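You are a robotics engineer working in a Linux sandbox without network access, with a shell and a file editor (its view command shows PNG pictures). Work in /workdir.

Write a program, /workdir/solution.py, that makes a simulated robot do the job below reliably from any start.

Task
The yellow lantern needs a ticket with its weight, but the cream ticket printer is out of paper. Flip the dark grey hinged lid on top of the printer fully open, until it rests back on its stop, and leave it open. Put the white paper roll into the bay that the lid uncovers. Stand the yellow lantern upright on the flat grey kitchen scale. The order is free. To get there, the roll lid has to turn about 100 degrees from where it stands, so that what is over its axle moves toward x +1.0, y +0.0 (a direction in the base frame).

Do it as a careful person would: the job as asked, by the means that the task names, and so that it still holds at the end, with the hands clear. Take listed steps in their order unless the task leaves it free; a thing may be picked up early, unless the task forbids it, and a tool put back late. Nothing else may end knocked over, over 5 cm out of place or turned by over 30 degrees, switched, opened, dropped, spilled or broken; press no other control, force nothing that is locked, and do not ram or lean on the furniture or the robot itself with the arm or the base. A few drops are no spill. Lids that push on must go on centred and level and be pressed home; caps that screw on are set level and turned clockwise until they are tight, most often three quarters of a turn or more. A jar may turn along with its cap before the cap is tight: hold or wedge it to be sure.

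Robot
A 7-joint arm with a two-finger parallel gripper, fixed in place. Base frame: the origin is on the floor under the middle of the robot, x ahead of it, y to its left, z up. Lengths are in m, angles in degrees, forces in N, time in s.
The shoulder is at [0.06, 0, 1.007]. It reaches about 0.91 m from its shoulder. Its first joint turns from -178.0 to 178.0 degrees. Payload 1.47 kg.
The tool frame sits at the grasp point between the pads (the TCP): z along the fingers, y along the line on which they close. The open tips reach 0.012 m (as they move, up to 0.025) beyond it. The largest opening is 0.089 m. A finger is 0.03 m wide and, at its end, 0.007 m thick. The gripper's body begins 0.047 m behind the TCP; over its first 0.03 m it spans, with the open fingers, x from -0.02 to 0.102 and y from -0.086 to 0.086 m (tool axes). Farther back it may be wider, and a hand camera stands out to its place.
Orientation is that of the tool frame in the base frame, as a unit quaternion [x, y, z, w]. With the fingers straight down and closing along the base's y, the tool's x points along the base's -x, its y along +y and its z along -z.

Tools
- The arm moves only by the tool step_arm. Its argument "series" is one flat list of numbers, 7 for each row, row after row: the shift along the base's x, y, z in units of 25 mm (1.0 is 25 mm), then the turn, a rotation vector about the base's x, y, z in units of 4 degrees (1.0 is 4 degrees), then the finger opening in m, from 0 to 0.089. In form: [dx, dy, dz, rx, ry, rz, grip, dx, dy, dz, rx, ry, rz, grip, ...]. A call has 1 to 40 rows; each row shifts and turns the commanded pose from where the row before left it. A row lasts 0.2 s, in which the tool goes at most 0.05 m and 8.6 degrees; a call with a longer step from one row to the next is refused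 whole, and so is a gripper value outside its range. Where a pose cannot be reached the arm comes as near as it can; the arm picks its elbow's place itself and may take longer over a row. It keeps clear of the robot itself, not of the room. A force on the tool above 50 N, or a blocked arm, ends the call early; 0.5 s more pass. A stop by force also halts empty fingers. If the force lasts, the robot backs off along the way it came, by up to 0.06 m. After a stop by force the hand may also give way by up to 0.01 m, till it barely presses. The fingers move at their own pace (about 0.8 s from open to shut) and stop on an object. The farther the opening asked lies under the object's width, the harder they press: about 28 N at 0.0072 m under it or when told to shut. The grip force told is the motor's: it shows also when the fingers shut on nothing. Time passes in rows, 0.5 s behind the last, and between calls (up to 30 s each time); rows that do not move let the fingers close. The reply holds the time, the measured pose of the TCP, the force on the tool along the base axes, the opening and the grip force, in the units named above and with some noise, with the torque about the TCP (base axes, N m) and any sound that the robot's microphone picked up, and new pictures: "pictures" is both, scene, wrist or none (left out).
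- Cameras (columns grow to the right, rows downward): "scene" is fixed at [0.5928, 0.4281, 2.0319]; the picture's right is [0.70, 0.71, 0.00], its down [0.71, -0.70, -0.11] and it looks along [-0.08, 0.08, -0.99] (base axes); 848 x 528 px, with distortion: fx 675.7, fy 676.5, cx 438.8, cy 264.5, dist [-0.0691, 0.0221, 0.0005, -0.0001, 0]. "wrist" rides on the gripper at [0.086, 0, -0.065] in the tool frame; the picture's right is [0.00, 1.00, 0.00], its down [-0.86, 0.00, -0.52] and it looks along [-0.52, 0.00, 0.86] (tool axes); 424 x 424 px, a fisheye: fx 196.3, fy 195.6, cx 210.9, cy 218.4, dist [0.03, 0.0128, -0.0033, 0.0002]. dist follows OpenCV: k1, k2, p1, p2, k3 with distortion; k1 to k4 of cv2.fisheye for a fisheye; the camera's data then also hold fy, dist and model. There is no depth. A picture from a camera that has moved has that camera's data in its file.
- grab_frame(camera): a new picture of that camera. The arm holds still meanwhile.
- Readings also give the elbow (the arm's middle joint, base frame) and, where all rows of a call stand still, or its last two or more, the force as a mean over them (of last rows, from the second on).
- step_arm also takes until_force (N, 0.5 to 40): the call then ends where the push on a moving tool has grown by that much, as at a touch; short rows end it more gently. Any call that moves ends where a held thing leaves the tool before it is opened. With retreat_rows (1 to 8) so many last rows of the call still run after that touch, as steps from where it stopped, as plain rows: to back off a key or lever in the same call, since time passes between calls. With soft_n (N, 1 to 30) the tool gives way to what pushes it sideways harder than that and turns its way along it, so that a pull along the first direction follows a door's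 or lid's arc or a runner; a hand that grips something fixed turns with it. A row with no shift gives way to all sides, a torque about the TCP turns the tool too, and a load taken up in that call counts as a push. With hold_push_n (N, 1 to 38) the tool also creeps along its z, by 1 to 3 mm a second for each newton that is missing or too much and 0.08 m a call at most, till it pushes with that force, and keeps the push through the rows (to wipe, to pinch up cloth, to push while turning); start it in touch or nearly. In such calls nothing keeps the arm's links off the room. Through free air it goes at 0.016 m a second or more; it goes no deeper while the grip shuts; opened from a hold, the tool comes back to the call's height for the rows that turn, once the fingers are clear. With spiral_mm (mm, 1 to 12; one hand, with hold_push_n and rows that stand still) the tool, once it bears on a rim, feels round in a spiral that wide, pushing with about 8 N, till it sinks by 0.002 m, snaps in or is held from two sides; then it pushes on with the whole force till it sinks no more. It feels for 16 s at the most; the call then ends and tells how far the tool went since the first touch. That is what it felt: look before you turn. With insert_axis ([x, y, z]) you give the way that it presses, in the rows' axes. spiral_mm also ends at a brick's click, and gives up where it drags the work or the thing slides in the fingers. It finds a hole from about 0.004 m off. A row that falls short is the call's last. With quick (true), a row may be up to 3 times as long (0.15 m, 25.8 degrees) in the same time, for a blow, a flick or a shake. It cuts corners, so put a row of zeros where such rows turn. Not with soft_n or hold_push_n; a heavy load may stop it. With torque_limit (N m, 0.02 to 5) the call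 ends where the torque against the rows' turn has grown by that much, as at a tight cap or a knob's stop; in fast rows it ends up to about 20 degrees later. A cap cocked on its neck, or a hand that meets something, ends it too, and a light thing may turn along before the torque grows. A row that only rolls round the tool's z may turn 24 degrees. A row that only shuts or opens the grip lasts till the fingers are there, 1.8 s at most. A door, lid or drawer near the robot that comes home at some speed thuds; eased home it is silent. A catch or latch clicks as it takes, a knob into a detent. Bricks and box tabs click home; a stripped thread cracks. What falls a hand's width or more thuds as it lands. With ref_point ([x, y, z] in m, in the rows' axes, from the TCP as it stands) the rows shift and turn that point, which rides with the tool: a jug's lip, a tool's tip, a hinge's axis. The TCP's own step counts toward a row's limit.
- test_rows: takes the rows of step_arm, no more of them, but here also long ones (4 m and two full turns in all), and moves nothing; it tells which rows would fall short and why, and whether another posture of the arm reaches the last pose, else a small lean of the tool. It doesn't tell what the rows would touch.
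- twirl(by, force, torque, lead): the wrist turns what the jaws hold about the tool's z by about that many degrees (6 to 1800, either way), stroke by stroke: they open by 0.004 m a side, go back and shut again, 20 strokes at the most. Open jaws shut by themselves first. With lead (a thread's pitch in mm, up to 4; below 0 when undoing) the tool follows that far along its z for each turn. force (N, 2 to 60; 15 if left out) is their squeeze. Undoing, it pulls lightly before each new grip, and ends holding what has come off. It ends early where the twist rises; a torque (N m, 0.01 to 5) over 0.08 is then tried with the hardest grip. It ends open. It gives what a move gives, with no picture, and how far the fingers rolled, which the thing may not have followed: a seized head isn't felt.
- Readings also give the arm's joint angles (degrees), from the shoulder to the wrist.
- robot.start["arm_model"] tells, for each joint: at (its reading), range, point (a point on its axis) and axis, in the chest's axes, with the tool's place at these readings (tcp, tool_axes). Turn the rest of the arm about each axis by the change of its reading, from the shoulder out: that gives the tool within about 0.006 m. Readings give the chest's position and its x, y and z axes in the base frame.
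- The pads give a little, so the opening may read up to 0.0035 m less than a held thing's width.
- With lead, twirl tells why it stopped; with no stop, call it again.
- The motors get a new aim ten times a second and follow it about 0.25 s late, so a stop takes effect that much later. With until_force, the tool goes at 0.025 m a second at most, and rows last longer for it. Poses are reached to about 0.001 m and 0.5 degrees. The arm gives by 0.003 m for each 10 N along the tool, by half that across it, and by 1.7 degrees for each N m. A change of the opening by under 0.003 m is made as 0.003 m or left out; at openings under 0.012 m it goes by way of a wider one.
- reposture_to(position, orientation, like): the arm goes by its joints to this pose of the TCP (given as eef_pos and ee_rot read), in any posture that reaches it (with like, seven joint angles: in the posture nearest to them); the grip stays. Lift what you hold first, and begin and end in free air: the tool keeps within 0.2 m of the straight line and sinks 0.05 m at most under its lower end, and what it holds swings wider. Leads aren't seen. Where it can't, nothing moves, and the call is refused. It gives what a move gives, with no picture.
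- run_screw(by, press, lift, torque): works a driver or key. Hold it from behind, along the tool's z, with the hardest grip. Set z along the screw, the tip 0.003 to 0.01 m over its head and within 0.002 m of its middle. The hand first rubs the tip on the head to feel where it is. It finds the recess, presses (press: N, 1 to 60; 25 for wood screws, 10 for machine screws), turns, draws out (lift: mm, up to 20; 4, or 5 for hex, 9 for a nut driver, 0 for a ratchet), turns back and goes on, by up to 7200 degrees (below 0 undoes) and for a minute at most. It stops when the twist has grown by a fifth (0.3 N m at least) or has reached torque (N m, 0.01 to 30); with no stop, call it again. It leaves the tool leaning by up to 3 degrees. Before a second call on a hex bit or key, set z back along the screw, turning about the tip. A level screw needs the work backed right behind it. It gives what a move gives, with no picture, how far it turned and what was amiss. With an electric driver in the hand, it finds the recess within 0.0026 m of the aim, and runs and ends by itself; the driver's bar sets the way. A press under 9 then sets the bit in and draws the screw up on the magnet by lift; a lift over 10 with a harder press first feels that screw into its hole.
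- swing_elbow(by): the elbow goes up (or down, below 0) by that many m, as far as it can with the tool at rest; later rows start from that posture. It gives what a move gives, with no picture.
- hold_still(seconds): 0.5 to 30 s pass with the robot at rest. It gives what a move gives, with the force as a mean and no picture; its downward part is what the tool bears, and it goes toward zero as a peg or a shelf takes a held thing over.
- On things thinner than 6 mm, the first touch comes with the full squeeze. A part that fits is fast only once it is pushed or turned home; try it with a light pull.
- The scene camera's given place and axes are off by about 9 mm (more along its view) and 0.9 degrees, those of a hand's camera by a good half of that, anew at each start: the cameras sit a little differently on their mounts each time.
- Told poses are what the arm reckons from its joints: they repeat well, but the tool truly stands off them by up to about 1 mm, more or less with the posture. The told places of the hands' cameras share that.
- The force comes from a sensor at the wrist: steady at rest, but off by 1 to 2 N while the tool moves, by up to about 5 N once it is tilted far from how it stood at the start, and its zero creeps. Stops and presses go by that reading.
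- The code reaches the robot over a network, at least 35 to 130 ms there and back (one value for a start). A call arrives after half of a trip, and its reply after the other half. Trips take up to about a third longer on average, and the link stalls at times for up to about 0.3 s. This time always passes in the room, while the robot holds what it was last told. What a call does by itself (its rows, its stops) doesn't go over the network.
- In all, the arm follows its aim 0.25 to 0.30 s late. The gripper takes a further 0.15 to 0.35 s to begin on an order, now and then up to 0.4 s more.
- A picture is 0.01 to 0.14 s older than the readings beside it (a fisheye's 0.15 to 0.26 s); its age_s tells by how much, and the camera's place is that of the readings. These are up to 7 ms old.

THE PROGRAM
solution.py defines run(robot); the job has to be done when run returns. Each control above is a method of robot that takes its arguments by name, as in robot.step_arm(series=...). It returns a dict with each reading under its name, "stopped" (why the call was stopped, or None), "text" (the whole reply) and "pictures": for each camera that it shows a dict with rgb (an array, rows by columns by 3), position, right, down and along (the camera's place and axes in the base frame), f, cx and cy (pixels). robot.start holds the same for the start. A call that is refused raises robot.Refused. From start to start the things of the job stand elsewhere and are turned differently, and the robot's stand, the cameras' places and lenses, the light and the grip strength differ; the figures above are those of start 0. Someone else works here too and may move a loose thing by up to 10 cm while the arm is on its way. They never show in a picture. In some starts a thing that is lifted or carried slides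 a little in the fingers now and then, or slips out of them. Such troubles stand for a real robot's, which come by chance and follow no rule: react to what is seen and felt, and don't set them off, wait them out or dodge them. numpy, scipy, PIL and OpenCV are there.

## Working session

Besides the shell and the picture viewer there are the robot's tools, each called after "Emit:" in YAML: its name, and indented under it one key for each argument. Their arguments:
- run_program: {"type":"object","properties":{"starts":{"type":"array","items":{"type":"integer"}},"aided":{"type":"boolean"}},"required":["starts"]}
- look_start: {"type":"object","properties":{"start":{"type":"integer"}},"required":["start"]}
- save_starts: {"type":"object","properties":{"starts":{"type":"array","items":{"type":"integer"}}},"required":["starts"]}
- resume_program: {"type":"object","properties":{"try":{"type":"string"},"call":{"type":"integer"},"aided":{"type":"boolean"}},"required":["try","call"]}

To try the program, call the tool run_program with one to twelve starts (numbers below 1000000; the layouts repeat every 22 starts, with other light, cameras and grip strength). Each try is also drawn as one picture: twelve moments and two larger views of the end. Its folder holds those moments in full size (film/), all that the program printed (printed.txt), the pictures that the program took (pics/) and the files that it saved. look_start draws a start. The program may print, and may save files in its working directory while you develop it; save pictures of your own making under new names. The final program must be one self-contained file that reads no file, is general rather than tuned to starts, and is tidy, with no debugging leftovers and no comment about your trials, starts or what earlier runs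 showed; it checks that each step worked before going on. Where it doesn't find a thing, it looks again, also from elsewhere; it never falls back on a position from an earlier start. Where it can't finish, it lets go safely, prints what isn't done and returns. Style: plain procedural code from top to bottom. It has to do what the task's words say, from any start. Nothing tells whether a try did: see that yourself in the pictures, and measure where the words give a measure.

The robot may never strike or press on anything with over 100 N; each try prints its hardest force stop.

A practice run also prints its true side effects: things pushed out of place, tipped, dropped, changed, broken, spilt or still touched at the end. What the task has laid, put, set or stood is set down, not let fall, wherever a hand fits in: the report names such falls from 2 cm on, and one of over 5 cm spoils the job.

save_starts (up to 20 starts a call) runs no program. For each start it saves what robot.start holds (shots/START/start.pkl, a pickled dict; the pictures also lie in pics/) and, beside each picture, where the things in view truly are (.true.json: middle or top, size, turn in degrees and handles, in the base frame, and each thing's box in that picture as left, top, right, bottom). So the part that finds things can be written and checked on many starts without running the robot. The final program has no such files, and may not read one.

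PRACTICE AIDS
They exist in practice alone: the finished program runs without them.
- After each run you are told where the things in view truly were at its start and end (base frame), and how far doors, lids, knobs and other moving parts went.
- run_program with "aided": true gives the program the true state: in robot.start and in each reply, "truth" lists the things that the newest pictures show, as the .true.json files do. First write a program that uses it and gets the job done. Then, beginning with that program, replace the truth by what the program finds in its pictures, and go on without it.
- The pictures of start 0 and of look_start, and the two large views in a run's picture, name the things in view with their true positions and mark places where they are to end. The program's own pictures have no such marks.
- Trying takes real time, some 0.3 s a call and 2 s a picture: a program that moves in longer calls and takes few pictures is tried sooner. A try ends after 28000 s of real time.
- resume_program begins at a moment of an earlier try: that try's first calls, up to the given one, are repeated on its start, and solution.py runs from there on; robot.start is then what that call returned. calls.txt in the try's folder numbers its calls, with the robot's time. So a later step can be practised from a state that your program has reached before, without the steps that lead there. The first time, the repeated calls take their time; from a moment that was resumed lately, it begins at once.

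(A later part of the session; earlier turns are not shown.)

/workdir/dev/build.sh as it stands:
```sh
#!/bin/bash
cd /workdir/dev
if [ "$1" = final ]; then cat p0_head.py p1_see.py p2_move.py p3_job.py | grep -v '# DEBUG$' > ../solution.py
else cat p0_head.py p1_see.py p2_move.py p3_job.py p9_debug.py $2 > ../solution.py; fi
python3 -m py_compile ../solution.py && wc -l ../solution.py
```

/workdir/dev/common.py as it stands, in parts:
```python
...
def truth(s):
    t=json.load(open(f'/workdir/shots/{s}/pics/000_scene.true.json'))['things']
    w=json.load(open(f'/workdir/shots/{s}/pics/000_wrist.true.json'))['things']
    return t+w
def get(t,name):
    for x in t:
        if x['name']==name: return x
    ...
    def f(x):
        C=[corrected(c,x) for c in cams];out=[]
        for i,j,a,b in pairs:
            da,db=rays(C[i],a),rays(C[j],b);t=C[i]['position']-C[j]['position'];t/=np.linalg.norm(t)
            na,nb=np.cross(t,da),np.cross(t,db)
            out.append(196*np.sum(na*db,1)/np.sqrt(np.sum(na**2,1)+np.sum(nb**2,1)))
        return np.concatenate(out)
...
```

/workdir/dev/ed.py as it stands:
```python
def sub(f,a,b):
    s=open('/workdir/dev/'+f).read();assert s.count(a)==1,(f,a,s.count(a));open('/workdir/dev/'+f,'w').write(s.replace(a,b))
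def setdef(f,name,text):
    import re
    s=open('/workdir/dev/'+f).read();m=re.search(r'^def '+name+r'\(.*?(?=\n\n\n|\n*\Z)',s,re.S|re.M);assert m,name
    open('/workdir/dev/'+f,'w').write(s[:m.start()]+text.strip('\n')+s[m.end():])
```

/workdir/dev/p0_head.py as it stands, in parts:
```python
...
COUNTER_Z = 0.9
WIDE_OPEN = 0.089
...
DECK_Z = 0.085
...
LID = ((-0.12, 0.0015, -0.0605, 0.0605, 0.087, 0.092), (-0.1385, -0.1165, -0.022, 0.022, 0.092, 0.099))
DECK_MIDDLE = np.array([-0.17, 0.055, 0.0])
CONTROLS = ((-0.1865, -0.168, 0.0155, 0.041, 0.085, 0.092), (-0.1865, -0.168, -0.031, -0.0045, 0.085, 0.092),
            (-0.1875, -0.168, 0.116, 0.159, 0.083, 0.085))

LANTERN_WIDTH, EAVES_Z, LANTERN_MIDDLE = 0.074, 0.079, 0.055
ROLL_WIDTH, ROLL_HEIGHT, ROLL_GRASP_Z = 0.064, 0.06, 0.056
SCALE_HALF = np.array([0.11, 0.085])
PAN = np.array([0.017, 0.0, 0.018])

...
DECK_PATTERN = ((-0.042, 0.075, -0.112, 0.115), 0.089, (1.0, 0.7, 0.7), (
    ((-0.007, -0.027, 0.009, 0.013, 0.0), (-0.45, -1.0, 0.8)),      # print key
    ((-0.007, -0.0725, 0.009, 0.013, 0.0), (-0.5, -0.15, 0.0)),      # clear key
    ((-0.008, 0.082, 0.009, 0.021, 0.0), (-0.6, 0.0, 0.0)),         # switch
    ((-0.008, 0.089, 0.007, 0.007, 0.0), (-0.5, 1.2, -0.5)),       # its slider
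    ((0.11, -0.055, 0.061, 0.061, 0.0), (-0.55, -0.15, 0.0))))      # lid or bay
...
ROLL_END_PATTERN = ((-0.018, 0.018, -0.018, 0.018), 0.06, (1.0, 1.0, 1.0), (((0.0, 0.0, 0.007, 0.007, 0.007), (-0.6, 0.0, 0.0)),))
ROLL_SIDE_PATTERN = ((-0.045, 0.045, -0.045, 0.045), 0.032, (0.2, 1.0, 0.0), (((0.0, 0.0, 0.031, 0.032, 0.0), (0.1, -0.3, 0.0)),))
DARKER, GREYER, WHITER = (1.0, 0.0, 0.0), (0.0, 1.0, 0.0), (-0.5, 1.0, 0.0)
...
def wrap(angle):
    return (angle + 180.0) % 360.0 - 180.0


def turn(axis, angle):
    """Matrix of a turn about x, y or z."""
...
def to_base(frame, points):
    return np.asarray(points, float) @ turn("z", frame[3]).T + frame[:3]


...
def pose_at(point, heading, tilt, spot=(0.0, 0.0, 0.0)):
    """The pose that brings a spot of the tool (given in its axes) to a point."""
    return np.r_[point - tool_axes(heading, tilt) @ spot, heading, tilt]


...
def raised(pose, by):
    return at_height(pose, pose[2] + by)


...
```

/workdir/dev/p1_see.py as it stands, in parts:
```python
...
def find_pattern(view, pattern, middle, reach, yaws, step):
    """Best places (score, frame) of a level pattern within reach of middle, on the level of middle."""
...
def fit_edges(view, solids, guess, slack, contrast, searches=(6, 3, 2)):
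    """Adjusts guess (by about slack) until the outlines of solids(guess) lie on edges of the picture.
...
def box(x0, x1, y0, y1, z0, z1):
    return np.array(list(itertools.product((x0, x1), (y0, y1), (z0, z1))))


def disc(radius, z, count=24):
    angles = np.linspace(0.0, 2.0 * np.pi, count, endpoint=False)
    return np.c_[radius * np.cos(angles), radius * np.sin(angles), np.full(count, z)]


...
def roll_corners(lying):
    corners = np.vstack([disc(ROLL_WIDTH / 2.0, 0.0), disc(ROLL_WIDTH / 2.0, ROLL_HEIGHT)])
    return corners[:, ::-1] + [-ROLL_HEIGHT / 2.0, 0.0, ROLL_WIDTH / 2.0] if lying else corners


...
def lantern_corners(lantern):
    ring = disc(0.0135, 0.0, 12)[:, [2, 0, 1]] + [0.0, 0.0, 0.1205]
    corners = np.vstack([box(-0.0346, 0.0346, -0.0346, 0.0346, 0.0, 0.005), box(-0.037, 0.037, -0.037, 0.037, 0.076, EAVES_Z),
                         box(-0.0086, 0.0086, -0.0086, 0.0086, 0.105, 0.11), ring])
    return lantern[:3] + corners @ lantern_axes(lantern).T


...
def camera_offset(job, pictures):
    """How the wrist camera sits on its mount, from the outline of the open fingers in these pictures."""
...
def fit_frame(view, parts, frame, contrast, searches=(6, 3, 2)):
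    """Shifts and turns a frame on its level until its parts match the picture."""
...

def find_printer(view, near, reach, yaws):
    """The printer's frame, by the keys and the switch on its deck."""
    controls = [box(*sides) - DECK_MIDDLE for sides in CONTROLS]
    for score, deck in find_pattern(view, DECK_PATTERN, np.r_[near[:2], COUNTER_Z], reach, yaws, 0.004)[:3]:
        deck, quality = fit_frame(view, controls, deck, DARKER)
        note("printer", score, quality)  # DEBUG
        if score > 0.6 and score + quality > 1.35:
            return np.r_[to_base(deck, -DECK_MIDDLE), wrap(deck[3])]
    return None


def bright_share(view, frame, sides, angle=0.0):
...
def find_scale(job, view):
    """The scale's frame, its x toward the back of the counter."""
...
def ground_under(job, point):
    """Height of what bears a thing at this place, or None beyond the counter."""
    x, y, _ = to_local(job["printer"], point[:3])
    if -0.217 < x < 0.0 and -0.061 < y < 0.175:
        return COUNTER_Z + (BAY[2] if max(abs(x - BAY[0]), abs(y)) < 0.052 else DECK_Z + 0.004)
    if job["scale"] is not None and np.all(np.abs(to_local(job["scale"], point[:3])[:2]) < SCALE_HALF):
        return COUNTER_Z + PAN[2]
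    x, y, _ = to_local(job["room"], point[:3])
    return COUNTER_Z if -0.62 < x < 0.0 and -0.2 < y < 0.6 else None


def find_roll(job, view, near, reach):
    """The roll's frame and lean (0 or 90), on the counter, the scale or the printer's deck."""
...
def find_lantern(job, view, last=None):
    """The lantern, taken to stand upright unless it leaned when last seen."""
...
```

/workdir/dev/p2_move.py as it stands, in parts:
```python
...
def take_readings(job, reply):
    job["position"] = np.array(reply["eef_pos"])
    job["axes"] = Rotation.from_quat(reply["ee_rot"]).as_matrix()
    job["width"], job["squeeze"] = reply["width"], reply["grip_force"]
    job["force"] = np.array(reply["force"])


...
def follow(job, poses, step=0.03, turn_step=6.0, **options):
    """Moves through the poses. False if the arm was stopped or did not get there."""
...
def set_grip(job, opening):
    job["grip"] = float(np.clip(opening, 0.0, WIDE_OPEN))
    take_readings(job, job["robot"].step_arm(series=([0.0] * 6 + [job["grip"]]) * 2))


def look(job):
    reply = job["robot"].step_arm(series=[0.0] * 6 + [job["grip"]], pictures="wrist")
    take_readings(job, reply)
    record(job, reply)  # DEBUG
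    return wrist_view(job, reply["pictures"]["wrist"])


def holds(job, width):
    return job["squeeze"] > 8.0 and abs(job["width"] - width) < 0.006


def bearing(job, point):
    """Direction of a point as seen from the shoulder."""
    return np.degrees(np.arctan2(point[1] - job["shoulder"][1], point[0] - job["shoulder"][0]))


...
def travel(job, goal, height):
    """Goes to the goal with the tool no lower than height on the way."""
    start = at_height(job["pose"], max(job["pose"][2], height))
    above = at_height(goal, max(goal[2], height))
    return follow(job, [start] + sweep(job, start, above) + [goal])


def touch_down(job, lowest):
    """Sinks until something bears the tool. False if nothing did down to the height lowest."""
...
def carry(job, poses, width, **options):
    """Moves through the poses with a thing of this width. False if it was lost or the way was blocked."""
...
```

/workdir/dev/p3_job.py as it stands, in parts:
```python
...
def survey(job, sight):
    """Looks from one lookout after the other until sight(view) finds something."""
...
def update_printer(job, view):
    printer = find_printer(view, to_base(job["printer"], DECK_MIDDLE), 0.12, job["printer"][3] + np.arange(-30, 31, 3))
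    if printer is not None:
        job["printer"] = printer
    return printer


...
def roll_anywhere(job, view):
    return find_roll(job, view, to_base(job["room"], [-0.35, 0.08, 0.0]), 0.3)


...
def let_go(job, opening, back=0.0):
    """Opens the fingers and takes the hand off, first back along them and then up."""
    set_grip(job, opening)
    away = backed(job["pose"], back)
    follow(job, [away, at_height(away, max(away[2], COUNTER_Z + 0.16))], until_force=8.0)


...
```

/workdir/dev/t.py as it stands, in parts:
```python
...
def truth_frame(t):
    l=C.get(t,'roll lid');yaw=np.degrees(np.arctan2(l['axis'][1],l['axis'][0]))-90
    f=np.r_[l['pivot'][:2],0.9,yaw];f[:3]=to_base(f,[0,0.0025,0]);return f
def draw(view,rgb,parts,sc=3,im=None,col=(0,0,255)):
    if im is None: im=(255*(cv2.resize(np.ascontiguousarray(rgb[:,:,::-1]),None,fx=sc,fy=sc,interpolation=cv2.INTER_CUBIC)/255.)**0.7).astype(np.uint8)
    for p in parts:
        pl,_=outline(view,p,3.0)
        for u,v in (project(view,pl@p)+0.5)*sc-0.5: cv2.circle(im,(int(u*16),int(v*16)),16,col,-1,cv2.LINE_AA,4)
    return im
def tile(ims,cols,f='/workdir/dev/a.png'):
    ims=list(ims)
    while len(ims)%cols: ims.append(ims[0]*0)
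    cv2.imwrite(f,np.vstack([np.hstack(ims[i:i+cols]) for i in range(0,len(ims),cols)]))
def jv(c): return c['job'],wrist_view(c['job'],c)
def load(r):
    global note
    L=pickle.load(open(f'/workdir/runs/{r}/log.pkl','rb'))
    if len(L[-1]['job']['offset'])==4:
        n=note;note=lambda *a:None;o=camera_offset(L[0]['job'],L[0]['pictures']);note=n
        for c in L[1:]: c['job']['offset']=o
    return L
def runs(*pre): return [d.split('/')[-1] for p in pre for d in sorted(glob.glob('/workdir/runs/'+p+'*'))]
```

View /workdir/dev/a.png

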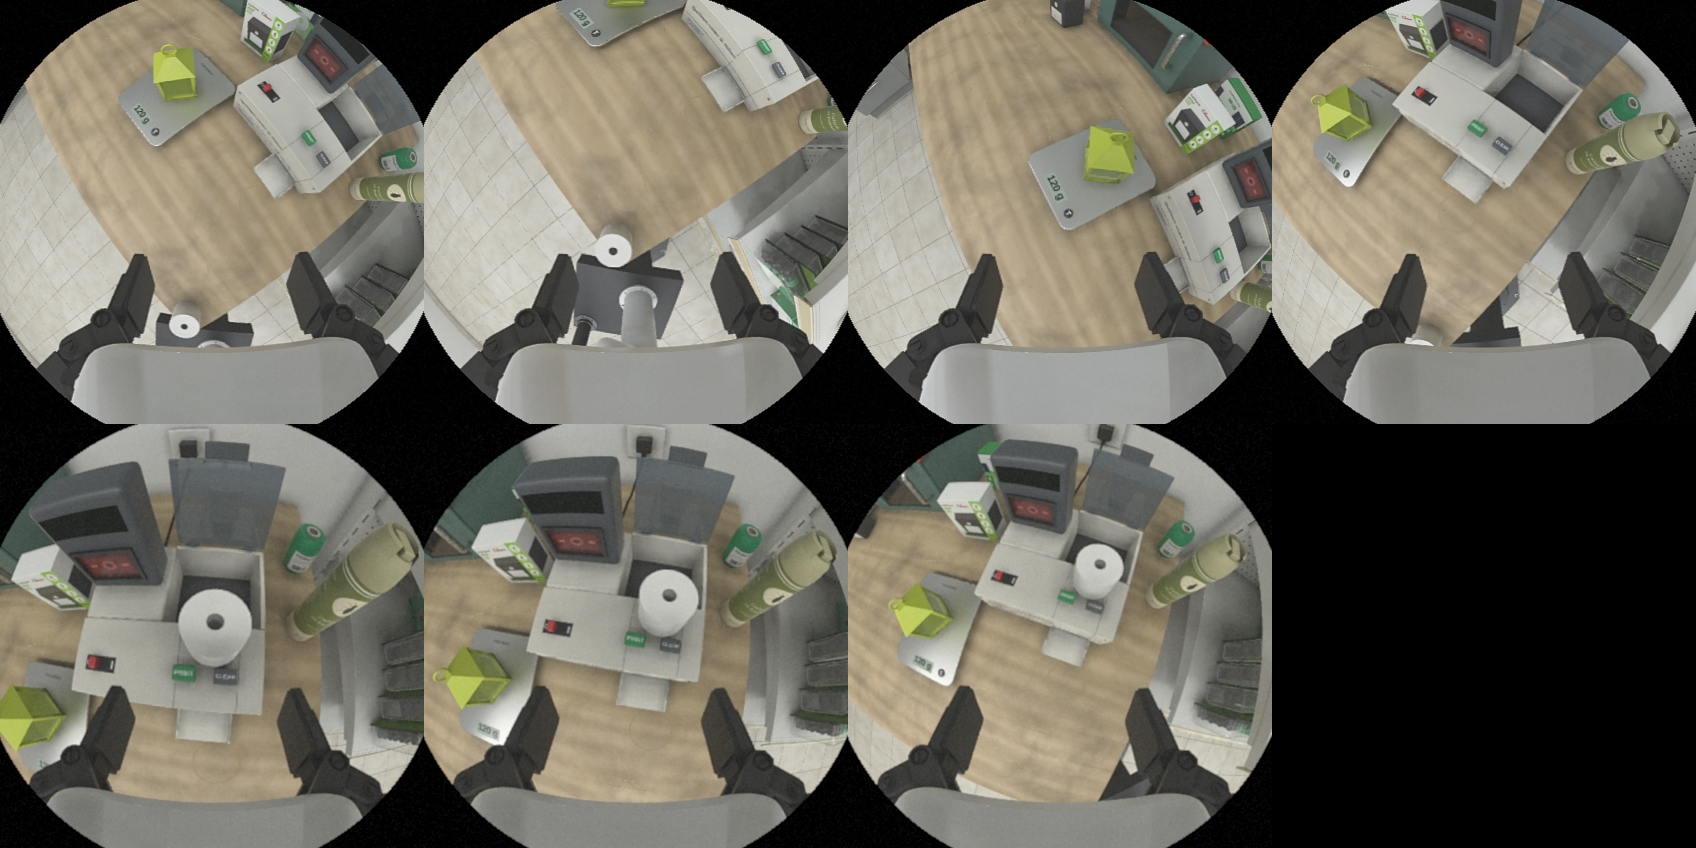

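```bash
cd /workdir/dev
grep -E "^[0-9]+ " ../runs/012_start8/dbg.txt | sed -n 13,18p | cut -c1-100; grep -E " 10[0-9]\.| 11[0-2]\." ../runs/012_start8/calls.txt
cat > xlib.py <<'E'
def restore(robot,path,i):
    L=pickle.load(open('/workdir/runs/'+path+'/log.pkl','rb'));job=dict(L[i]['job']);job['robot']=robot
    if len(job['offset'])==4: job['offset']=camera_offset(L[0]['job'],L[0]['pictures'])
    take_readings(job,robot.start);return job
def tell(job,name='ticket paper roll'):
    r=job['robot'].step_arm(series=[0.0]*6+[job['grip']],pictures='wrist');take_readings(job,r)
    t=[t for t in r['truth'] if t['name']==name]
    return f"{r['t']:.0f}s:"+(f"{1000*(t[0]['centre'][2]-job['position'][2]):.0f}/{t[0]['tilt']}" if t else '?')
E
```

```text
13 face_printer t 100.5 [-0.206  0.002  0.2  ] 5 45 [-15, 8, 17, 101, -46, 45, 68] 0.0883 0.0 [('tic
14 face_printer t 103.0 [-0.205  0.003  0.2  ] 5 45 [-15, 8, 17, 100, -46, 45, 68] 0.0883 0.0 [('tic
15 survey t 107.4 [-0.4  0.   0.3] 54 25 [-8, -13, 14, 100, 4, 67, -3] 0.0883 0.0 [('ticket', [0.518
16 pick_up t 111.9 [-0.485  0.031  0.162] 64 35 [-2, -23, 19, 138, 15, 30, -11] 0.0883 0.1 [('ticket
17 pick_up t 115.1 [-0.483  0.029  0.126] 64 35 [-1, -21, 19, 142, 16, 24, -12] 0.0883 0.1 [('ticket
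18 pick_up t 118.3 [-0.483  0.029  0.091] 64 35 [0, -18, 19, 145, 16, 17, -12] 0.0883 0.0 [('ticket'
49 100.5 s step_arm
50 102.1 s step_arm
51 103.0 s step_arm
52 106.5 s step_arm
53 107.4 s step_arm
54 108.4 s step_arm
55 108.5 s test_rows
56 111.0 s step_arm
57 111.9 s step_arm
```

```bash
cd /workdir/dev && cp xlib.py x3.py && cat >> x3.py <<'E'
def run(robot):
    job=restore(robot,'012_start8',15)
    for z,tilt,shut in ((0.03,35,0),(0.03,35,1),(0.035,8,0),(0.056,35,1),(0.03,55,0),(0.03,35,0)):
        roll=survey(job,lambda v:roll_anywhere(job,v))
        if roll is None or roll[4]: print('roll',roll);return
        g=pose_at(roll[:3]+[0,0,z],bearing(job,roll),tilt)
        travel(job,raised(g,0.09),1.08);roll=find_roll(job,look(job),roll,0.1);g=pose_at(roll[:3]+[0,0,z],bearing(job,roll),tilt)
        follow(job,[raised(g,0.07),g]);set_grip(job,0.0 if shut else 0.052)
        out=[tell(job)];mid=pose_at(to_base(job['room'],[-0.42,0.03,z+0.045]),*g[3:])
        carry(job,[raised(g,0.045)],0.064);out.append(tell(job))
        for i in range(9):
            if not holds(job,0.064): break
            carry(job,[mid+np.r_[0,0.025*(-1)**i,0,0,0]],0.064);out.append(tell(job))
        print(z,tilt,shut,*out,job['force'])
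        if holds(job,0.064): touch_down(job,g[2]-0.01)
        let_go(job,WIDE_OPEN)
E
./build.sh debug x3.py
```

```text
1089 ../solution.py
```

Emit:
resume_program:
  try: "012_start8"
  call: 53
  aided: true

```text
start 8: the program ran to its end; ended at 370 s after 186 calls; force stops 0; side effects: none; picture: runs/013_start8/film.png
truly, at the start (base frame, m): roll lid middle [0.793, -0.169, 0.99], turned to -0.0 degrees (shut 0.0, open 100.0); ticket paper roll middle [0.518, 0.149, 0.93], turned 86.0 degrees; yellow tealight lantern middle [0.593, 0.023, 0.967], turned 63.0 degrees; kitchen scale pan top [0.84, 0.178, 0.918], turned -135.0 degrees; olive cockroach spray can middle [0.315, -0.382, 1.215], turned -153.0 degrees; olive cockroach spray can middle [0.324, -0.458, 1.215], turned -133.0 degrees; solar wall light box middle [0.394, -0.377, 1.523], turned -135.0 degrees; solar wall light box middle [0.255, -0.388, 1.523], turned -135.0 degrees
truly, at the end (base frame, m): roll lid middle [0.852, -0.228, 1.056], turned to 100.0 degrees (shut 0.0, open 100.0); ticket paper roll middle [0.565, 0.131, 0.93], turned 92.0 degrees; printer roll bay top [0.801, -0.171, 0.912], turned -135.0 degrees; yellow tealight lantern middle [0.843, 0.18, 0.985], turned 103.0 degrees; kitchen scale pan top [0.84, 0.178, 0.918], turned -135.0 degrees; kitchen scale tare button middle [0.728, 0.213, 0.919], slid to -0.0 (shut 0.0, open 0.002); print key middle [0.736, -0.071, 0.992], slid to -0.0 (shut 0.0, open 0.003); clear key middle [0.704, -0.103, 0.992], slid to -0.0 (shut 0.0, open 0.003); printer power switch middle [0.817, 0.01, 0.991], slid to 0.0 (shut 0.0, open 0.012); kitchen scale middle [0.827, 0.191, 0.909], turned -135.0 degrees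; price ticket printer middle [0.787, -0.08, 1.017], turned -135.0 degrees; olive cockroach spray can middle [0.682, -0.265, 1.017], turned -135.0 degrees
truly, parts that move: roll lid turns from 0 (shut) to 100 (open) degrees: -0 at the start, -0 to 100 on the way, 100 at the end; clear key slides from 0 (shut) to 3 (open) mm: -0 at the start, -0 to -0 on the way, -0 at the end; print key slides from 0 (shut) to 3 (open) mm: -0 at the start, -0 to -0 on the way, -0 at the end; printer power switch slides from 0 (shut) to 12 (open) mm: 0 at the start, 0 to 0 on the way, 0 at the end; kitchen scale tare button slides from 0 (shut) to 2 (open) mm: -0 at the start, -0 to -0 on the way, -0 at the end; top ticket cabinet drawer slides from 0 (shut) to 475 (open) mm: 0 at the start, 0 to 0 on the way, 0 at the end; second ticket cabinet drawer slides from 0 (shut) to 475 (open) mm: 0 at the start, 0 to 0 on the way, 0 at the end; test box door turns from 0 (shut) to 115 (open) degrees: 0 at the start, 0 to 0 on the way, 0 at the end
0.03 35 0 118s:-0/0 120s:-46/0 122s:-46/0 125s:-46/0 127s:-46/0 129s:-46/0 131s:-46/0 133s:-46/0 136s:-46/0 138s:-46/0 140s:-46/0 [-0.4  0.6  0.9]
0.03 35 1 159s:-0/0 161s:-5/3 163s:-4/3 165s:-5/3 168s:-5/3 170s:-5/3 172s:-4/3 174s:-5/3 176s:-5/3 178s:-10/6 181s:-11/6 [ 0.   0.2 -0.9]
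0.035 8 0 204s:-5/0 206s:-44/0 208s:-45/0 210s:-45/0 212s:-45/0 214s:-45/0 217s:-44/0 219s:-46/0 221s:-45/0 223s:-45/0 225s:-45/0 [ 0.2  0.1 -1.4]
0.056 35 1 246s:-26/0 248s:-26/0 250s:-26/0 252s:-27/0 254s:-26/0 256s:-27/0 258s:-26/0 260s:-26/0 263s:-27/0 265s:-27/0 267s:-32/1 [ 0.  0. -1.]
0.03 55 0 291s:-1/0 293s:-37/0 295s:-37/0 297s:-37/0 299s:-37/0 301s:-37/0 304s:-37/0 306s:-37/0 308s:-37/0 310s:-37/0 312s:-37/0 [ 0.4  0.2 -1. ]
0.03 35 0 333s:-1/0 336s:-0/0 338s:-1/0 340s:-0/0 342s:-0/0 344s:-0/0 347s:-1/0 349s:-1/0 351s:-1/0 353s:-1/0 355s:-0/0 [ 0.1  0.3 -0.8]
```

```bash
cd /workdir/dev; sed -i 's/for z,tilt,shut in .*/for z,tilt,shut in [(0.04,35,1)]*7+[(0.04,35,0),(0.04,35,1)]*3:/; s/for i in range(9)/for i in range(1)/' x3.py && ./build.sh debug x3.py
```

```text
1089 ../solution.py
```

Emit:
resume_program:
  try: "012_start8"
  call: 53
  aided: true

```text
start 8: the program ran to its end; ended at 476 s after 195 calls; force stops 0; side effects: none; picture: runs/014_start8/film.png
truly, at the start (base frame, m): roll lid middle [0.793, -0.169, 0.99], turned to -0.0 degrees (shut 0.0, open 100.0); ticket paper roll middle [0.518, 0.149, 0.93], turned 86.0 degrees; yellow tealight lantern middle [0.593, 0.023, 0.967], turned 63.0 degrees; kitchen scale pan top [0.84, 0.178, 0.918], turned -135.0 degrees; olive cockroach spray can middle [0.315, -0.382, 1.215], turned -153.0 degrees; olive cockroach spray can middle [0.324, -0.458, 1.215], turned -133.0 degrees; solar wall light box middle [0.394, -0.377, 1.523], turned -135.0 degrees; solar wall light box middle [0.255, -0.388, 1.523], turned -135.0 degrees
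truly, at the end (base frame, m): roll lid middle [0.852, -0.228, 1.056], turned to 100.0 degrees (shut 0.0, open 100.0); ticket paper roll middle [0.564, 0.13, 0.93], turned 93.0 degrees; printer roll bay top [0.801, -0.171, 0.912], turned -135.0 degrees; yellow tealight lantern middle [0.843, 0.18, 0.985], turned 103.0 degrees; kitchen scale pan top [0.84, 0.178, 0.918], turned -135.0 degrees; kitchen scale tare button middle [0.728, 0.213, 0.919], slid to -0.0 (shut 0.0, open 0.002); print key middle [0.736, -0.071, 0.992], slid to -0.0 (shut 0.0, open 0.003); clear key middle [0.704, -0.103, 0.992], slid to -0.0 (shut 0.0, open 0.003); printer power switch middle [0.817, 0.01, 0.991], slid to 0.0 (shut 0.0, open 0.012); kitchen scale middle [0.827, 0.191, 0.909], turned -135.0 degrees; price ticket printer middle [0.787, -0.08, 1.017], turned -135.0 degrees; olive cockroach spray can middle [0.682, -0.265, 1.017], turned -135.0 degrees
truly, parts that move: roll lid turns from 0 (shut) to 100 (open) degrees: -0 at the start, -0 to 100 on the way, 100 at the end; clear key slides from 0 (shut) to 3 (open) mm: -0 at the start, -0 to -0 on the way, -0 at the end; print key slides from 0 (shut) to 3 (open) mm: -0 at the start, -0 to -0 on the way, -0 at the end; printer power switch slides from 0 (shut) to 12 (open) mm: 0 at the start, 0 to 0 on the way, 0 at the end; kitchen scale tare button slides from 0 (shut) to 2 (open) mm: -0 at the start, -0 to -0 on the way, -0 at the end
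0.04 35 1 118s:-11/0 121s:-49/0 123s:-48/0 [-0.2  0.2 -0.8]
0.04 35 1 143s:-11/0 145s:-11/0 147s:-10/0 [ 0.1  0.2 -0.9]
0.04 35 1 172s:-10/0 174s:-10/0 176s:-10/0 [ 0.1  0.1 -1.1]
0.04 35 1 202s:-10/0 204s:-10/0 206s:-10/0 [ 0.2  0.1 -1.3]
0.04 35 1 231s:-10/0 233s:-48/0 235s:-48/0 [ 0.3  0.2 -1. ]
0.04 35 1 255s:-10/0 258s:-10/0 259s:-11/0 [-0.1  0.3 -0.8]
0.04 35 1 285s:-10/0 287s:-10/0 289s:-10/0 [ 0.1  0.1 -1. ]
0.04 35 0 314s:-10/0 316s:-10/0 318s:-9/0 [ 0.2  0.2 -1.4]
0.04 35 1 343s:-10/0 346s:-10/0 347s:-10/0 [ 0.6  0.3 -1. ]
0.04 35 0 372s:-10/0 375s:-10/0 376s:-10/0 [ 0.1  0.8 -1. ]
0.04 35 1 402s:-10/0 404s:-10/0 406s:-10/0 [ 0.3  0.2 -1.2]
0.04 35 0 432s:-10/0 434s:-10/0 436s:-10/0 [ 0.3  0.1 -1.3]
0.04 35 1 457s:-10/0 459s:-10/0 461s:-10/0 [ 0.4  0.4 -1.5]
```

```bash
cd /workdir/dev
grep -vE "scale|roll 0|still|SHORT" ../runs/012_start13/dbg.txt | sed -n 5,34p | cut -c1-175 | sed "s/\[('ticket[^)]*), //"; cat > t13.py <<'E'
exec(open('/workdir/dev/t.py').read())
def note(*a): pass
np.set_printoptions(precision=1)
E={}
for r in runs(*sys.argv[1:]):
    for c in load(r)[1:45]:
        job,v=jv(c);T={t['name']:t for t in c['truth']};P=job['room'];loc=lambda d:1000*(d@turn('z',P[3]))
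        tool=lambda d:1000*(d@turn('z',job['pose'][3]))
        if c['tag']=='face_printer' and 'print key' in T and 'roll lid' in T:
            p=update_printer(job,v)
            if p is not None: f=truth_frame(c['truth']);E.setdefault('printer',[]).append(np.r_[loc(p[:3]-f[:3]),wrap(p[3]-f[3])])
        if c['tag']=='put_on_scale' and 'kitchen scale pan' in T:
            s=find_scale(job,v)
            if s is not None: E.setdefault('scale',[]).append(np.r_[loc(to_base(s,PAN)-T['kitchen scale pan']['top']),0])
        if c['tag'] in('pick_up','survey'):
            t=T.get('yellow tealight lantern')
            if t and (c['tag']=='survey' or np.linalg.norm(np.array(t['centre'][:2])-c['p'][:2])<0.03):
                l=find_lantern(job,v);k='lantern %s'%(c['tag'] if c['tag']=='survey' else round((c['p'][2]-.98)/.035))
                E.setdefault(k,[]).append(np.r_[tool(l[:3]-t['centre']+[0,0,.067]),(l[3]-t['yaw']+45)%90-45] if l is not None else [np.nan]*4)
            t=T.get('ticket paper roll')
            if t and c['tag']=='pick_up' and np.linalg.norm(np.array(t['centre'][:2])-c['p'][:2])<0.03:
                l=find_roll(job,v,np.array(t['centre']),0.05)
                E.setdefault('roll %s'%round((c['p'][2]-.96)/.035),[]).append(np.r_[tool(l[:3]-t['centre']+[0,0,.03]),0] if l is not None else [np.nan]*4)
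for k in sorted(E): e=np.array(E[k]);print(k,len(e),'nan',np.isnan(e[:,0]).sum(),'mean',np.nanmean(e,0),'sd',np.nanstd(e,0),'max',np.nanmax(abs(e),0))
E
python3 t13.py 009 012
```

```text
2 survey t 13.0 [-0.4  0.   0.3] 58 25 [14, -17, -1, 105, 0, 67, 0] 0.0888 0.0 ('yellow', [0.422, 0.118, 0.967], -5.0, 0)]
   lantern 1.3809 [  0.4231   0.1204   0.9    174.1162   0.       0.    ]
3 pick_up t 17.5 [-0.483 -0.06   0.186] 39 40 [7, -48, 16, 150, -8, 40, 32] 0.0888 0.0 ('yellow', [0.422, 0.118, 0.967], -5.0, 0)]
   lantern 0.8772 [  0.4233   0.1188   0.9    174.3256   0.       0.    ]
   stage 0 0.0016
4 pick_up t 20.6 [-0.482 -0.061  0.152] 39 40 [6, -47, 17, 156, -9, 35, 34] 0.0888 0.0 ('yellow', [0.422, 0.118, 0.967], -5.0, 0)]
   lantern 0.9849 [ 0.4234  0.1185  0.9    -5.4345  0.      0.    ]
   stage 1 0.0003
5 pick_up t 23.7 [-0.482 -0.061  0.117] 40 40 [5, -46, 19, 160, -9, 28, 36] 0.0888 0.2 ('yellow', [0.422, 0.118, 0.967], -5.0, 0)]
   lantern 0.9959 [ 0.4235  0.118   0.9    84.4941  0.      0.    ]
   stage 2 0.0006
   STOP 26.3 stopped in row 3: the force on the tool changed by [0.4, 0.9, 2.2] 0.0888 0.0 [-0.481  -0.0611  0.0848]
6 survey t 34.7 [-0.4   -0.001  0.3  ] 58 25 [13, -18, -1, 106, 0, 67, 0] 0.0888 0.1 ('yellow', [0.422, 0.118, 0.967], -6.0, 0)]
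   lantern 1.5203 [  0.4232   0.1204   0.9    174.4341   0.       0.    ]
7 pick_up t 39.1 [-0.483 -0.061  0.186] 40 40 [7, -48, 16, 151, -8, 40, 32] 0.0888 0.0 ('yellow', [0.422, 0.118, 0.967], -6.0, 0)]
   lantern 0.7676 [ 0.4235  0.1187  0.9    84.4403  0.      0.    ]
   stage 0 0.0017
8 pick_up t 42.2 [-0.482 -0.062  0.151] 40 40 [6, -48, 18, 156, -8, 34, 34] 0.0888 0.0 ('yellow', [0.422, 0.118, 0.967], -6.0, 0)]
   lantern 0.9931 [  0.4239   0.1184   0.9    174.3071   0.       0.    ]
   stage 1 0.0005
9 pick_up t 45.3 [-0.481 -0.062  0.116] 39 40 [5, -46, 20, 161, -9, 28, 36] 0.0888 0.1 ('yellow', [0.422, 0.118, 0.967], -6.0, 0)]
   lantern 0.8933 [ 0.4235  0.118   0.9    84.4412  0.      0.    ]
   stage 2 0.0005
   STOP 48.0 stopped in row 3: the force on the tool changed by [0.3, 0.8, 2.6] 0.0888 0.0 [-0.481  -0.0619  0.084 ]
10 survey t 56.4 [-0.4   -0.001  0.299] 58 25 [13, -18, 0, 106, 0, 67, 0] 0.0888 0.1 ('yellow', [0.422, 0.118, 0.967], -6.0, 0)]
   lantern 1.1832 [ 0.4236  0.1206  0.9    -5.8103  0.      0.    ]
11 pick_up t 60.8 [-0.482 -0.06   0.186] 39 40 [6, -48, 17, 150, -8, 40, 32] 0.0888 0.0 ('yellow', [0.422, 0.118, 0.967], -6.0, 0)]
   lantern 0.9243 [  0.4239   0.1187   0.9    174.449    0.       0.    ]
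   stage 0 0.002
12 pick_up t 63.9 [-0.481 -0.061  0.152] 40 40 [6, -47, 18, 156, -8, 34, 33] 0.0888 0.0 ('yellow', [0.422, 0.118, 0.967], -6.0, 0)]
lantern 0 15 nan 0 mean [-0.8 -0.2  0.   0.1] sd [0.5 0.6 0.  0.3] max [1.9 1.4 0.  0.5]
lantern 1 26 nan 0 mean [-0.5  0.2  0.   0. ] sd [0.4 0.5 0.  0.3] max [1.2 0.9 0.  0.7]
lantern 2 26 nan 0 mean [-0.4  0.5  0.  -0. ] sd [0.5 0.7 0.  0.3] max [1.3 1.4 0.  0.6]
lantern 3 26 nan 0 mean [-0.5  0.7  0.  -0.1] sd [0.5 0.8 0.  0.3] max [1.4 1.9 0.  0.7]
lantern survey 106 nan 5 mean [-0.9  0.7  0.   0.3] sd [1.2 1.4 0.  0.7] max [5.  3.8 0.  2.2]
printer 118 nan 0 mean [-2.5 -0.4  0.  -0.1] sd [0.6 0.7 0.  0.1] max [3.7 2.3 0.  0.5]
roll 0 23 nan 0 mean [-0.1  0.1 -0.1  0. ] sd [0.4 0.4 0.6 0. ] max [1.9 2.1 3.  0. ]
roll 1 23 nan 0 mean [-0.1  0.1 -0.1  0. ] sd [0.4 0.4 0.6 0. ] max [1.9 2.1 3.  0. ]
roll 2 23 nan 0 mean [-0.1  0.  -0.1  0. ] sd [0.4 0.6 0.6 0. ] max [1.9 2.1 3.  0. ]
roll 3 23 nan 0 mean [-0.2  0.4 -0.1  0. ] sd [0.7 1.  0.6 0. ] max [2.  2.1 3.  0. ]
scale 15 nan 0 mean [-1.6  0.2  0.   0. ] sd [0.6 0.7 0.  0. ] max [2.8 1.5 0.  0. ]
```

```bash
cd /workdir/dev && python3 - <<'E'
exec(open('/workdir/dev/t.py').read())
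for r in runs('009','012'):
    L=load(r);st=[l for l in open(f'/workdir/runs/{r}/dbg.txt') if 'STOP' in l and 'row 3' in l and ' 0.088' in l]
    c=[c for c in L if c['tag']=='pick_up' and c['p'][2]<0.99 and abs(c['job']['pose'][4]-35)>1][:1] or [c for c in L if c['tag']=='pick_up'][3:4]
    c=c[0];t=[t for t in c['truth'] if t['name'][:6]=='yellow'][0]
    print(r,len(st),round((t['yaw']-c['job']['pose'][3]+45)%180-45),end=' | ')
L=load('012_start13');cs=[c for c in L if c['tag']=='pick_up' and 0.97<c['p'][2]<0.99][:1]+[L[5]]
ims=[]
for c in cs:
    job,v=jv(c);t=[t for t in c['truth'] if t['name'][:6]=='yellow'][0]
    l=np.r_[t['centre'][:2],0.9,t['yaw']+90,0,0];P=lantern_corners(l)
    ims.append(draw(v,c['rgb'],[P[-12:],P[8:16]],3)[400:1200,250:1000])
tile(ims,2)
E
```

```text
009_start1 0 91 | 009_start2 0 0 | 009_start3 1 0 | 009_start4 0 90 | 009_start5 0 90 | 009_start6 0 1 | 012_start10 10 0 | 012_start11 0 90 | 012_start12 0 90 | 012_start13 2 0 | 012_start15 0 -1 | 012_start16 0 90 | 012_start17 0 89 | 012_start7 0 90 | 012_start8 0 90 | 012_start9 2 0 | 
```

View /workdir/dev/a.png

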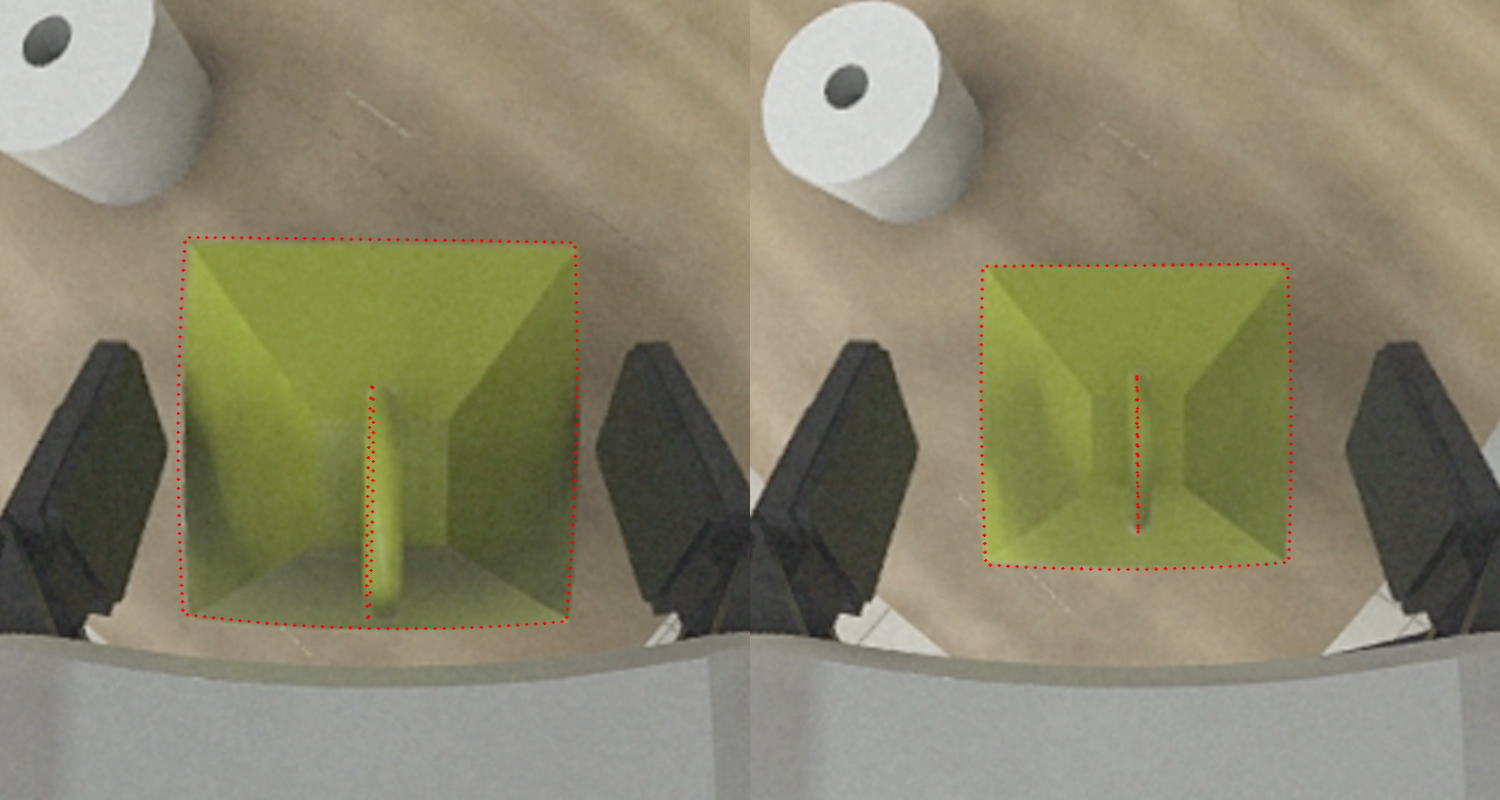

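```bash
cd /workdir/dev && cp -r /workdir/dev /workdir/dev_bak1 && python3 - <<'E'
from ed import *
sub('p0_head.py','''CONTROLS = ((-0.1865, -0.168, 0.0155, 0.041, 0.085, 0.092), (-0.1865, -0.168, -0.031, -0.0045, 0.085, 0.092),
            (-0.1875, -0.168, 0.116, 0.159, 0.083, 0.085))''','''CONTROLS = ((-0.1885, -0.17, 0.015, 0.0405, 0.085, 0.092), (-0.1885, -0.17, -0.0315, -0.005, 0.085, 0.092),
            (-0.1895, -0.17, 0.1155, 0.1585, 0.083, 0.085))''')
sub('p0_head.py','DECK_MIDDLE = np.array([-0.17, 0.055, 0.0])','DECK_MIDDLE = np.array([-0.172, 0.0545, 0.0])')
sub('p0_head.py','PAN = np.array([0.017, 0.0, 0.018])','PAN = np.array([0.018, 0.0, 0.018])')
sub('p0_head.py','''LANTERN_WIDTH, EAVES_Z, LANTERN_MIDDLE = 0.074, 0.079, 0.055
''','''LANTERN_WIDTH, EAVES_Z, LANTERN_MIDDLE = 0.074, 0.079, 0.055
EAVES_SPOT = (0.0, 0.0, 0.008)          # where in the tool's axes the eaves are held, the ring clear of the palm
''')
setdef('p1_see.py','find_printer','''
def find_printer(view, near, reach, yaws):
    """The printer's frame, by the keys and the switch on its deck."""
    controls = [box(*sides) - DECK_MIDDLE for sides in CONTROLS]
    for score, deck in find_pattern(view, DECK_PATTERN, np.r_[near[:2], COUNTER_Z], reach, yaws, 0.004)[:3]:
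        deck, quality = fit_frame(view, controls, deck, DARKER)
        note("printer", score, quality)  # DEBUG
        if score > 0.6 and score + quality > 1.35:
            return np.r_[to_base(deck, -DECK_MIDDLE), wrap(deck[3])]
    return None
''')
setdef('p1_see.py','find_roll','''
def standing_rolls(view, near, reach):
    """Middles of the feet of rolls that stand on end at about the level of near."""
    feet = []
    for score, roll in find_pattern(view, ROLL_END_PATTERN, near[:3], reach, [0.0], 0.002):
        if score > 0.7:
            foot, quality = fit_edges(view, lambda foot: [foot + disc(ROLL_WIDTH / 2.0, ROLL_HEIGHT)], roll[:3],
                                      (0.005, 0.005, 0.004), WHITER, (5, 3, 2))
            note("roll", near[2], score, quality, foot - roll[:3])  # DEBUG
            if quality > 0.45 and score + quality > 1.35:
                feet.append(foot if abs(foot[2] - near[2]) > 0.005 else roll[:3])
    return feet


def find_roll(job, view, near, reach):
    """The roll's frame and lean (0 or 90), on the counter, the scale or the printer's deck."""
    for level in COUNTER_Z + np.array([0.0, DECK_Z, PAN[2]]):
        for foot in standing_rolls(view, np.r_[near[:2], level], reach):
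            if ground_under(job, foot) == level:
                return np.r_[foot[:2], max(foot[2], level), 0.0, 0.0]
    for score, roll in find_pattern(view, ROLL_SIDE_PATTERN, np.r_[near[:2], COUNTER_Z], reach, range(0, 90, 15), 0.004)[:12]:
        if score > 0.6 and ground_under(job, roll) == COUNTER_Z:
            fits = [fit_frame(view, [roll_corners(True)], roll + [0.0, 0.0, 0.0, yaw], WHITER) for yaw in (0.0, 90.0)]
            roll, quality = max(fits, key=lambda fit: fit[1])
            note("lying roll", score, np.array([fit[1] for fit in fits]))  # DEBUG
            if quality > 0.7:
                return np.r_[roll, 90.0]
    return None
''')
sub('p1_see.py','else DECK_Z + 0.004)','else DECK_Z)')
sub('p3_job.py','[-0.35, 0.08, 0.0]), 0.3)','[-0.35, 0.08, 0.0]), 0.38)')
E
cat > t14.py <<'E'
exec(open('/workdir/dev/t.py').read())
import json
N=[]
def note(*a): N.append(a)
def show(v,p,truth,tag):
    N.clear();exp=p-[0,0,truth[0]];f=standing_rolls(v,exp,0.012)
    print(tag,'slid %.0f'%(truth[1]*1000),[np.round((x-exp)*1000).tolist() for x in f],[(round(float(n[2]),2),round(float(n[3]),2),round(n[4][2]*1000)) for n in N],end=' | ')
for r in runs('009','012'):
    for c in load(r):
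        if c['tag']=='put_in_bay':
            job,v=jv(c);t=[t for t in c['truth'] if t['name']=='ticket paper roll'][0];z=0.063 if r<'012' else 0.056
            show(v,c['p'],(z,c['p'][2]-z+0.03-t['centre'][2]),r[9:]);print()
E
python3 t14.py | cut -c1-100 | paste - - ; python3 t13.py 012 | grep -E "printer|scale"
```

```text
1 slid 2 [[-2.0, 0.0, 0.0]] [(0.84, 0.9, -3)] | 	1 slid -3 [[0.0, 0.0, 0.0]] [(0.77, 0.74, 0)] | 
1 slid -2 [] [(0.89, 0.4, 8)] | 	2 slid 0 [[-2.0, 2.0, 0.0]] [(0.83, 0.88, -1)] | 
2 slid 0 [] [(0.91, 0.38, 5)] | 	3 slid 1 [[0.0, 0.0, 0.0]] [(0.82, 0.95, -2)] | 
3 slid 0 [] [(0.93, 0.41, -2)] | 	4 slid 1 [[0.0, 0.0, 0.0]] [(0.79, 0.92, -3)] | 
4 slid 0 [] [(0.86, 0.33, 6)] | 	5 slid 1 [[0.0, 0.0, 0.0]] [(0.81, 0.97, -3)] | 
5 slid 1 [] [(0.92, 0.31, -4)] | 	6 slid -0 [[-2.0, 0.0, 0.0]] [(0.86, 0.82, -3)] | 
6 slid 0 [] [(0.89, 0.42, 8)] | 	10 slid 0 [[-8.0, 4.0, 0.0]] [(0.83, 0.75, -3)] | 
10 slid 0 [] [(0.84, 0.44, -4)] | 	11 slid 1 [[-2.0, 0.0, 0.0]] [(0.74, 1.0, -3)] | 
11 slid 0 [] [(0.86, 0.39, 2)] | 	12 slid 0 [[-2.0, 0.0, 0.0]] [(0.76, 0.97, -2)] | 
12 slid 0 [] [(0.83, 0.42, 2)] | 	13 slid 0 [[-2.0, 0.0, 0.0]] [(0.72, 0.97, -3)] | 
13 slid 0 [[-2.0, 0.0, 0.0]] [(0.81, 0.61, 2)] | 	13 slid 0 [[-2.0, 0.0, 0.0]] [(0.74, 0.92, -3)] | 
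15 slid -1 [[0.0, 0.0, 0.0]] [(0.71, 0.85, -2)] | 	15 slid 0 [] [(0.84, 0.35, 0)] | 
16 slid 1 [[0.0, 0.0, 0.0]] [(0.74, 0.93, -3)] | 	16 slid 1 [] [(0.83, 0.39, 0)] | 
7 slid 25 [] [(0.73, 0.0, 0)] | 	8 slid -0 [[-2.0, 0.0, 0.0]] [(0.75, 0.89, -3)] | 
8 slid 0 [] [(0.87, 0.35, -1)] | 	9 slid -1 [[-2.0, 2.0, 0.0]] [(0.74, 0.99, -2)] | 
9 slid -1 [[0.0, 2.0, 0.0]] [(0.87, 0.49, 0)] | 	
printer 72 nan 0 mean [-0.6  0.4  0.  -0.2] sd [0.6 0.6 0.  0.1] max [1.7 1.4 0.  0.5]
scale 9 nan 0 mean [-0.8  0.4  0.   0. ] sd [0.5 0.6 0.  0. ] max [1.8 1.4 0.  0. ]
```

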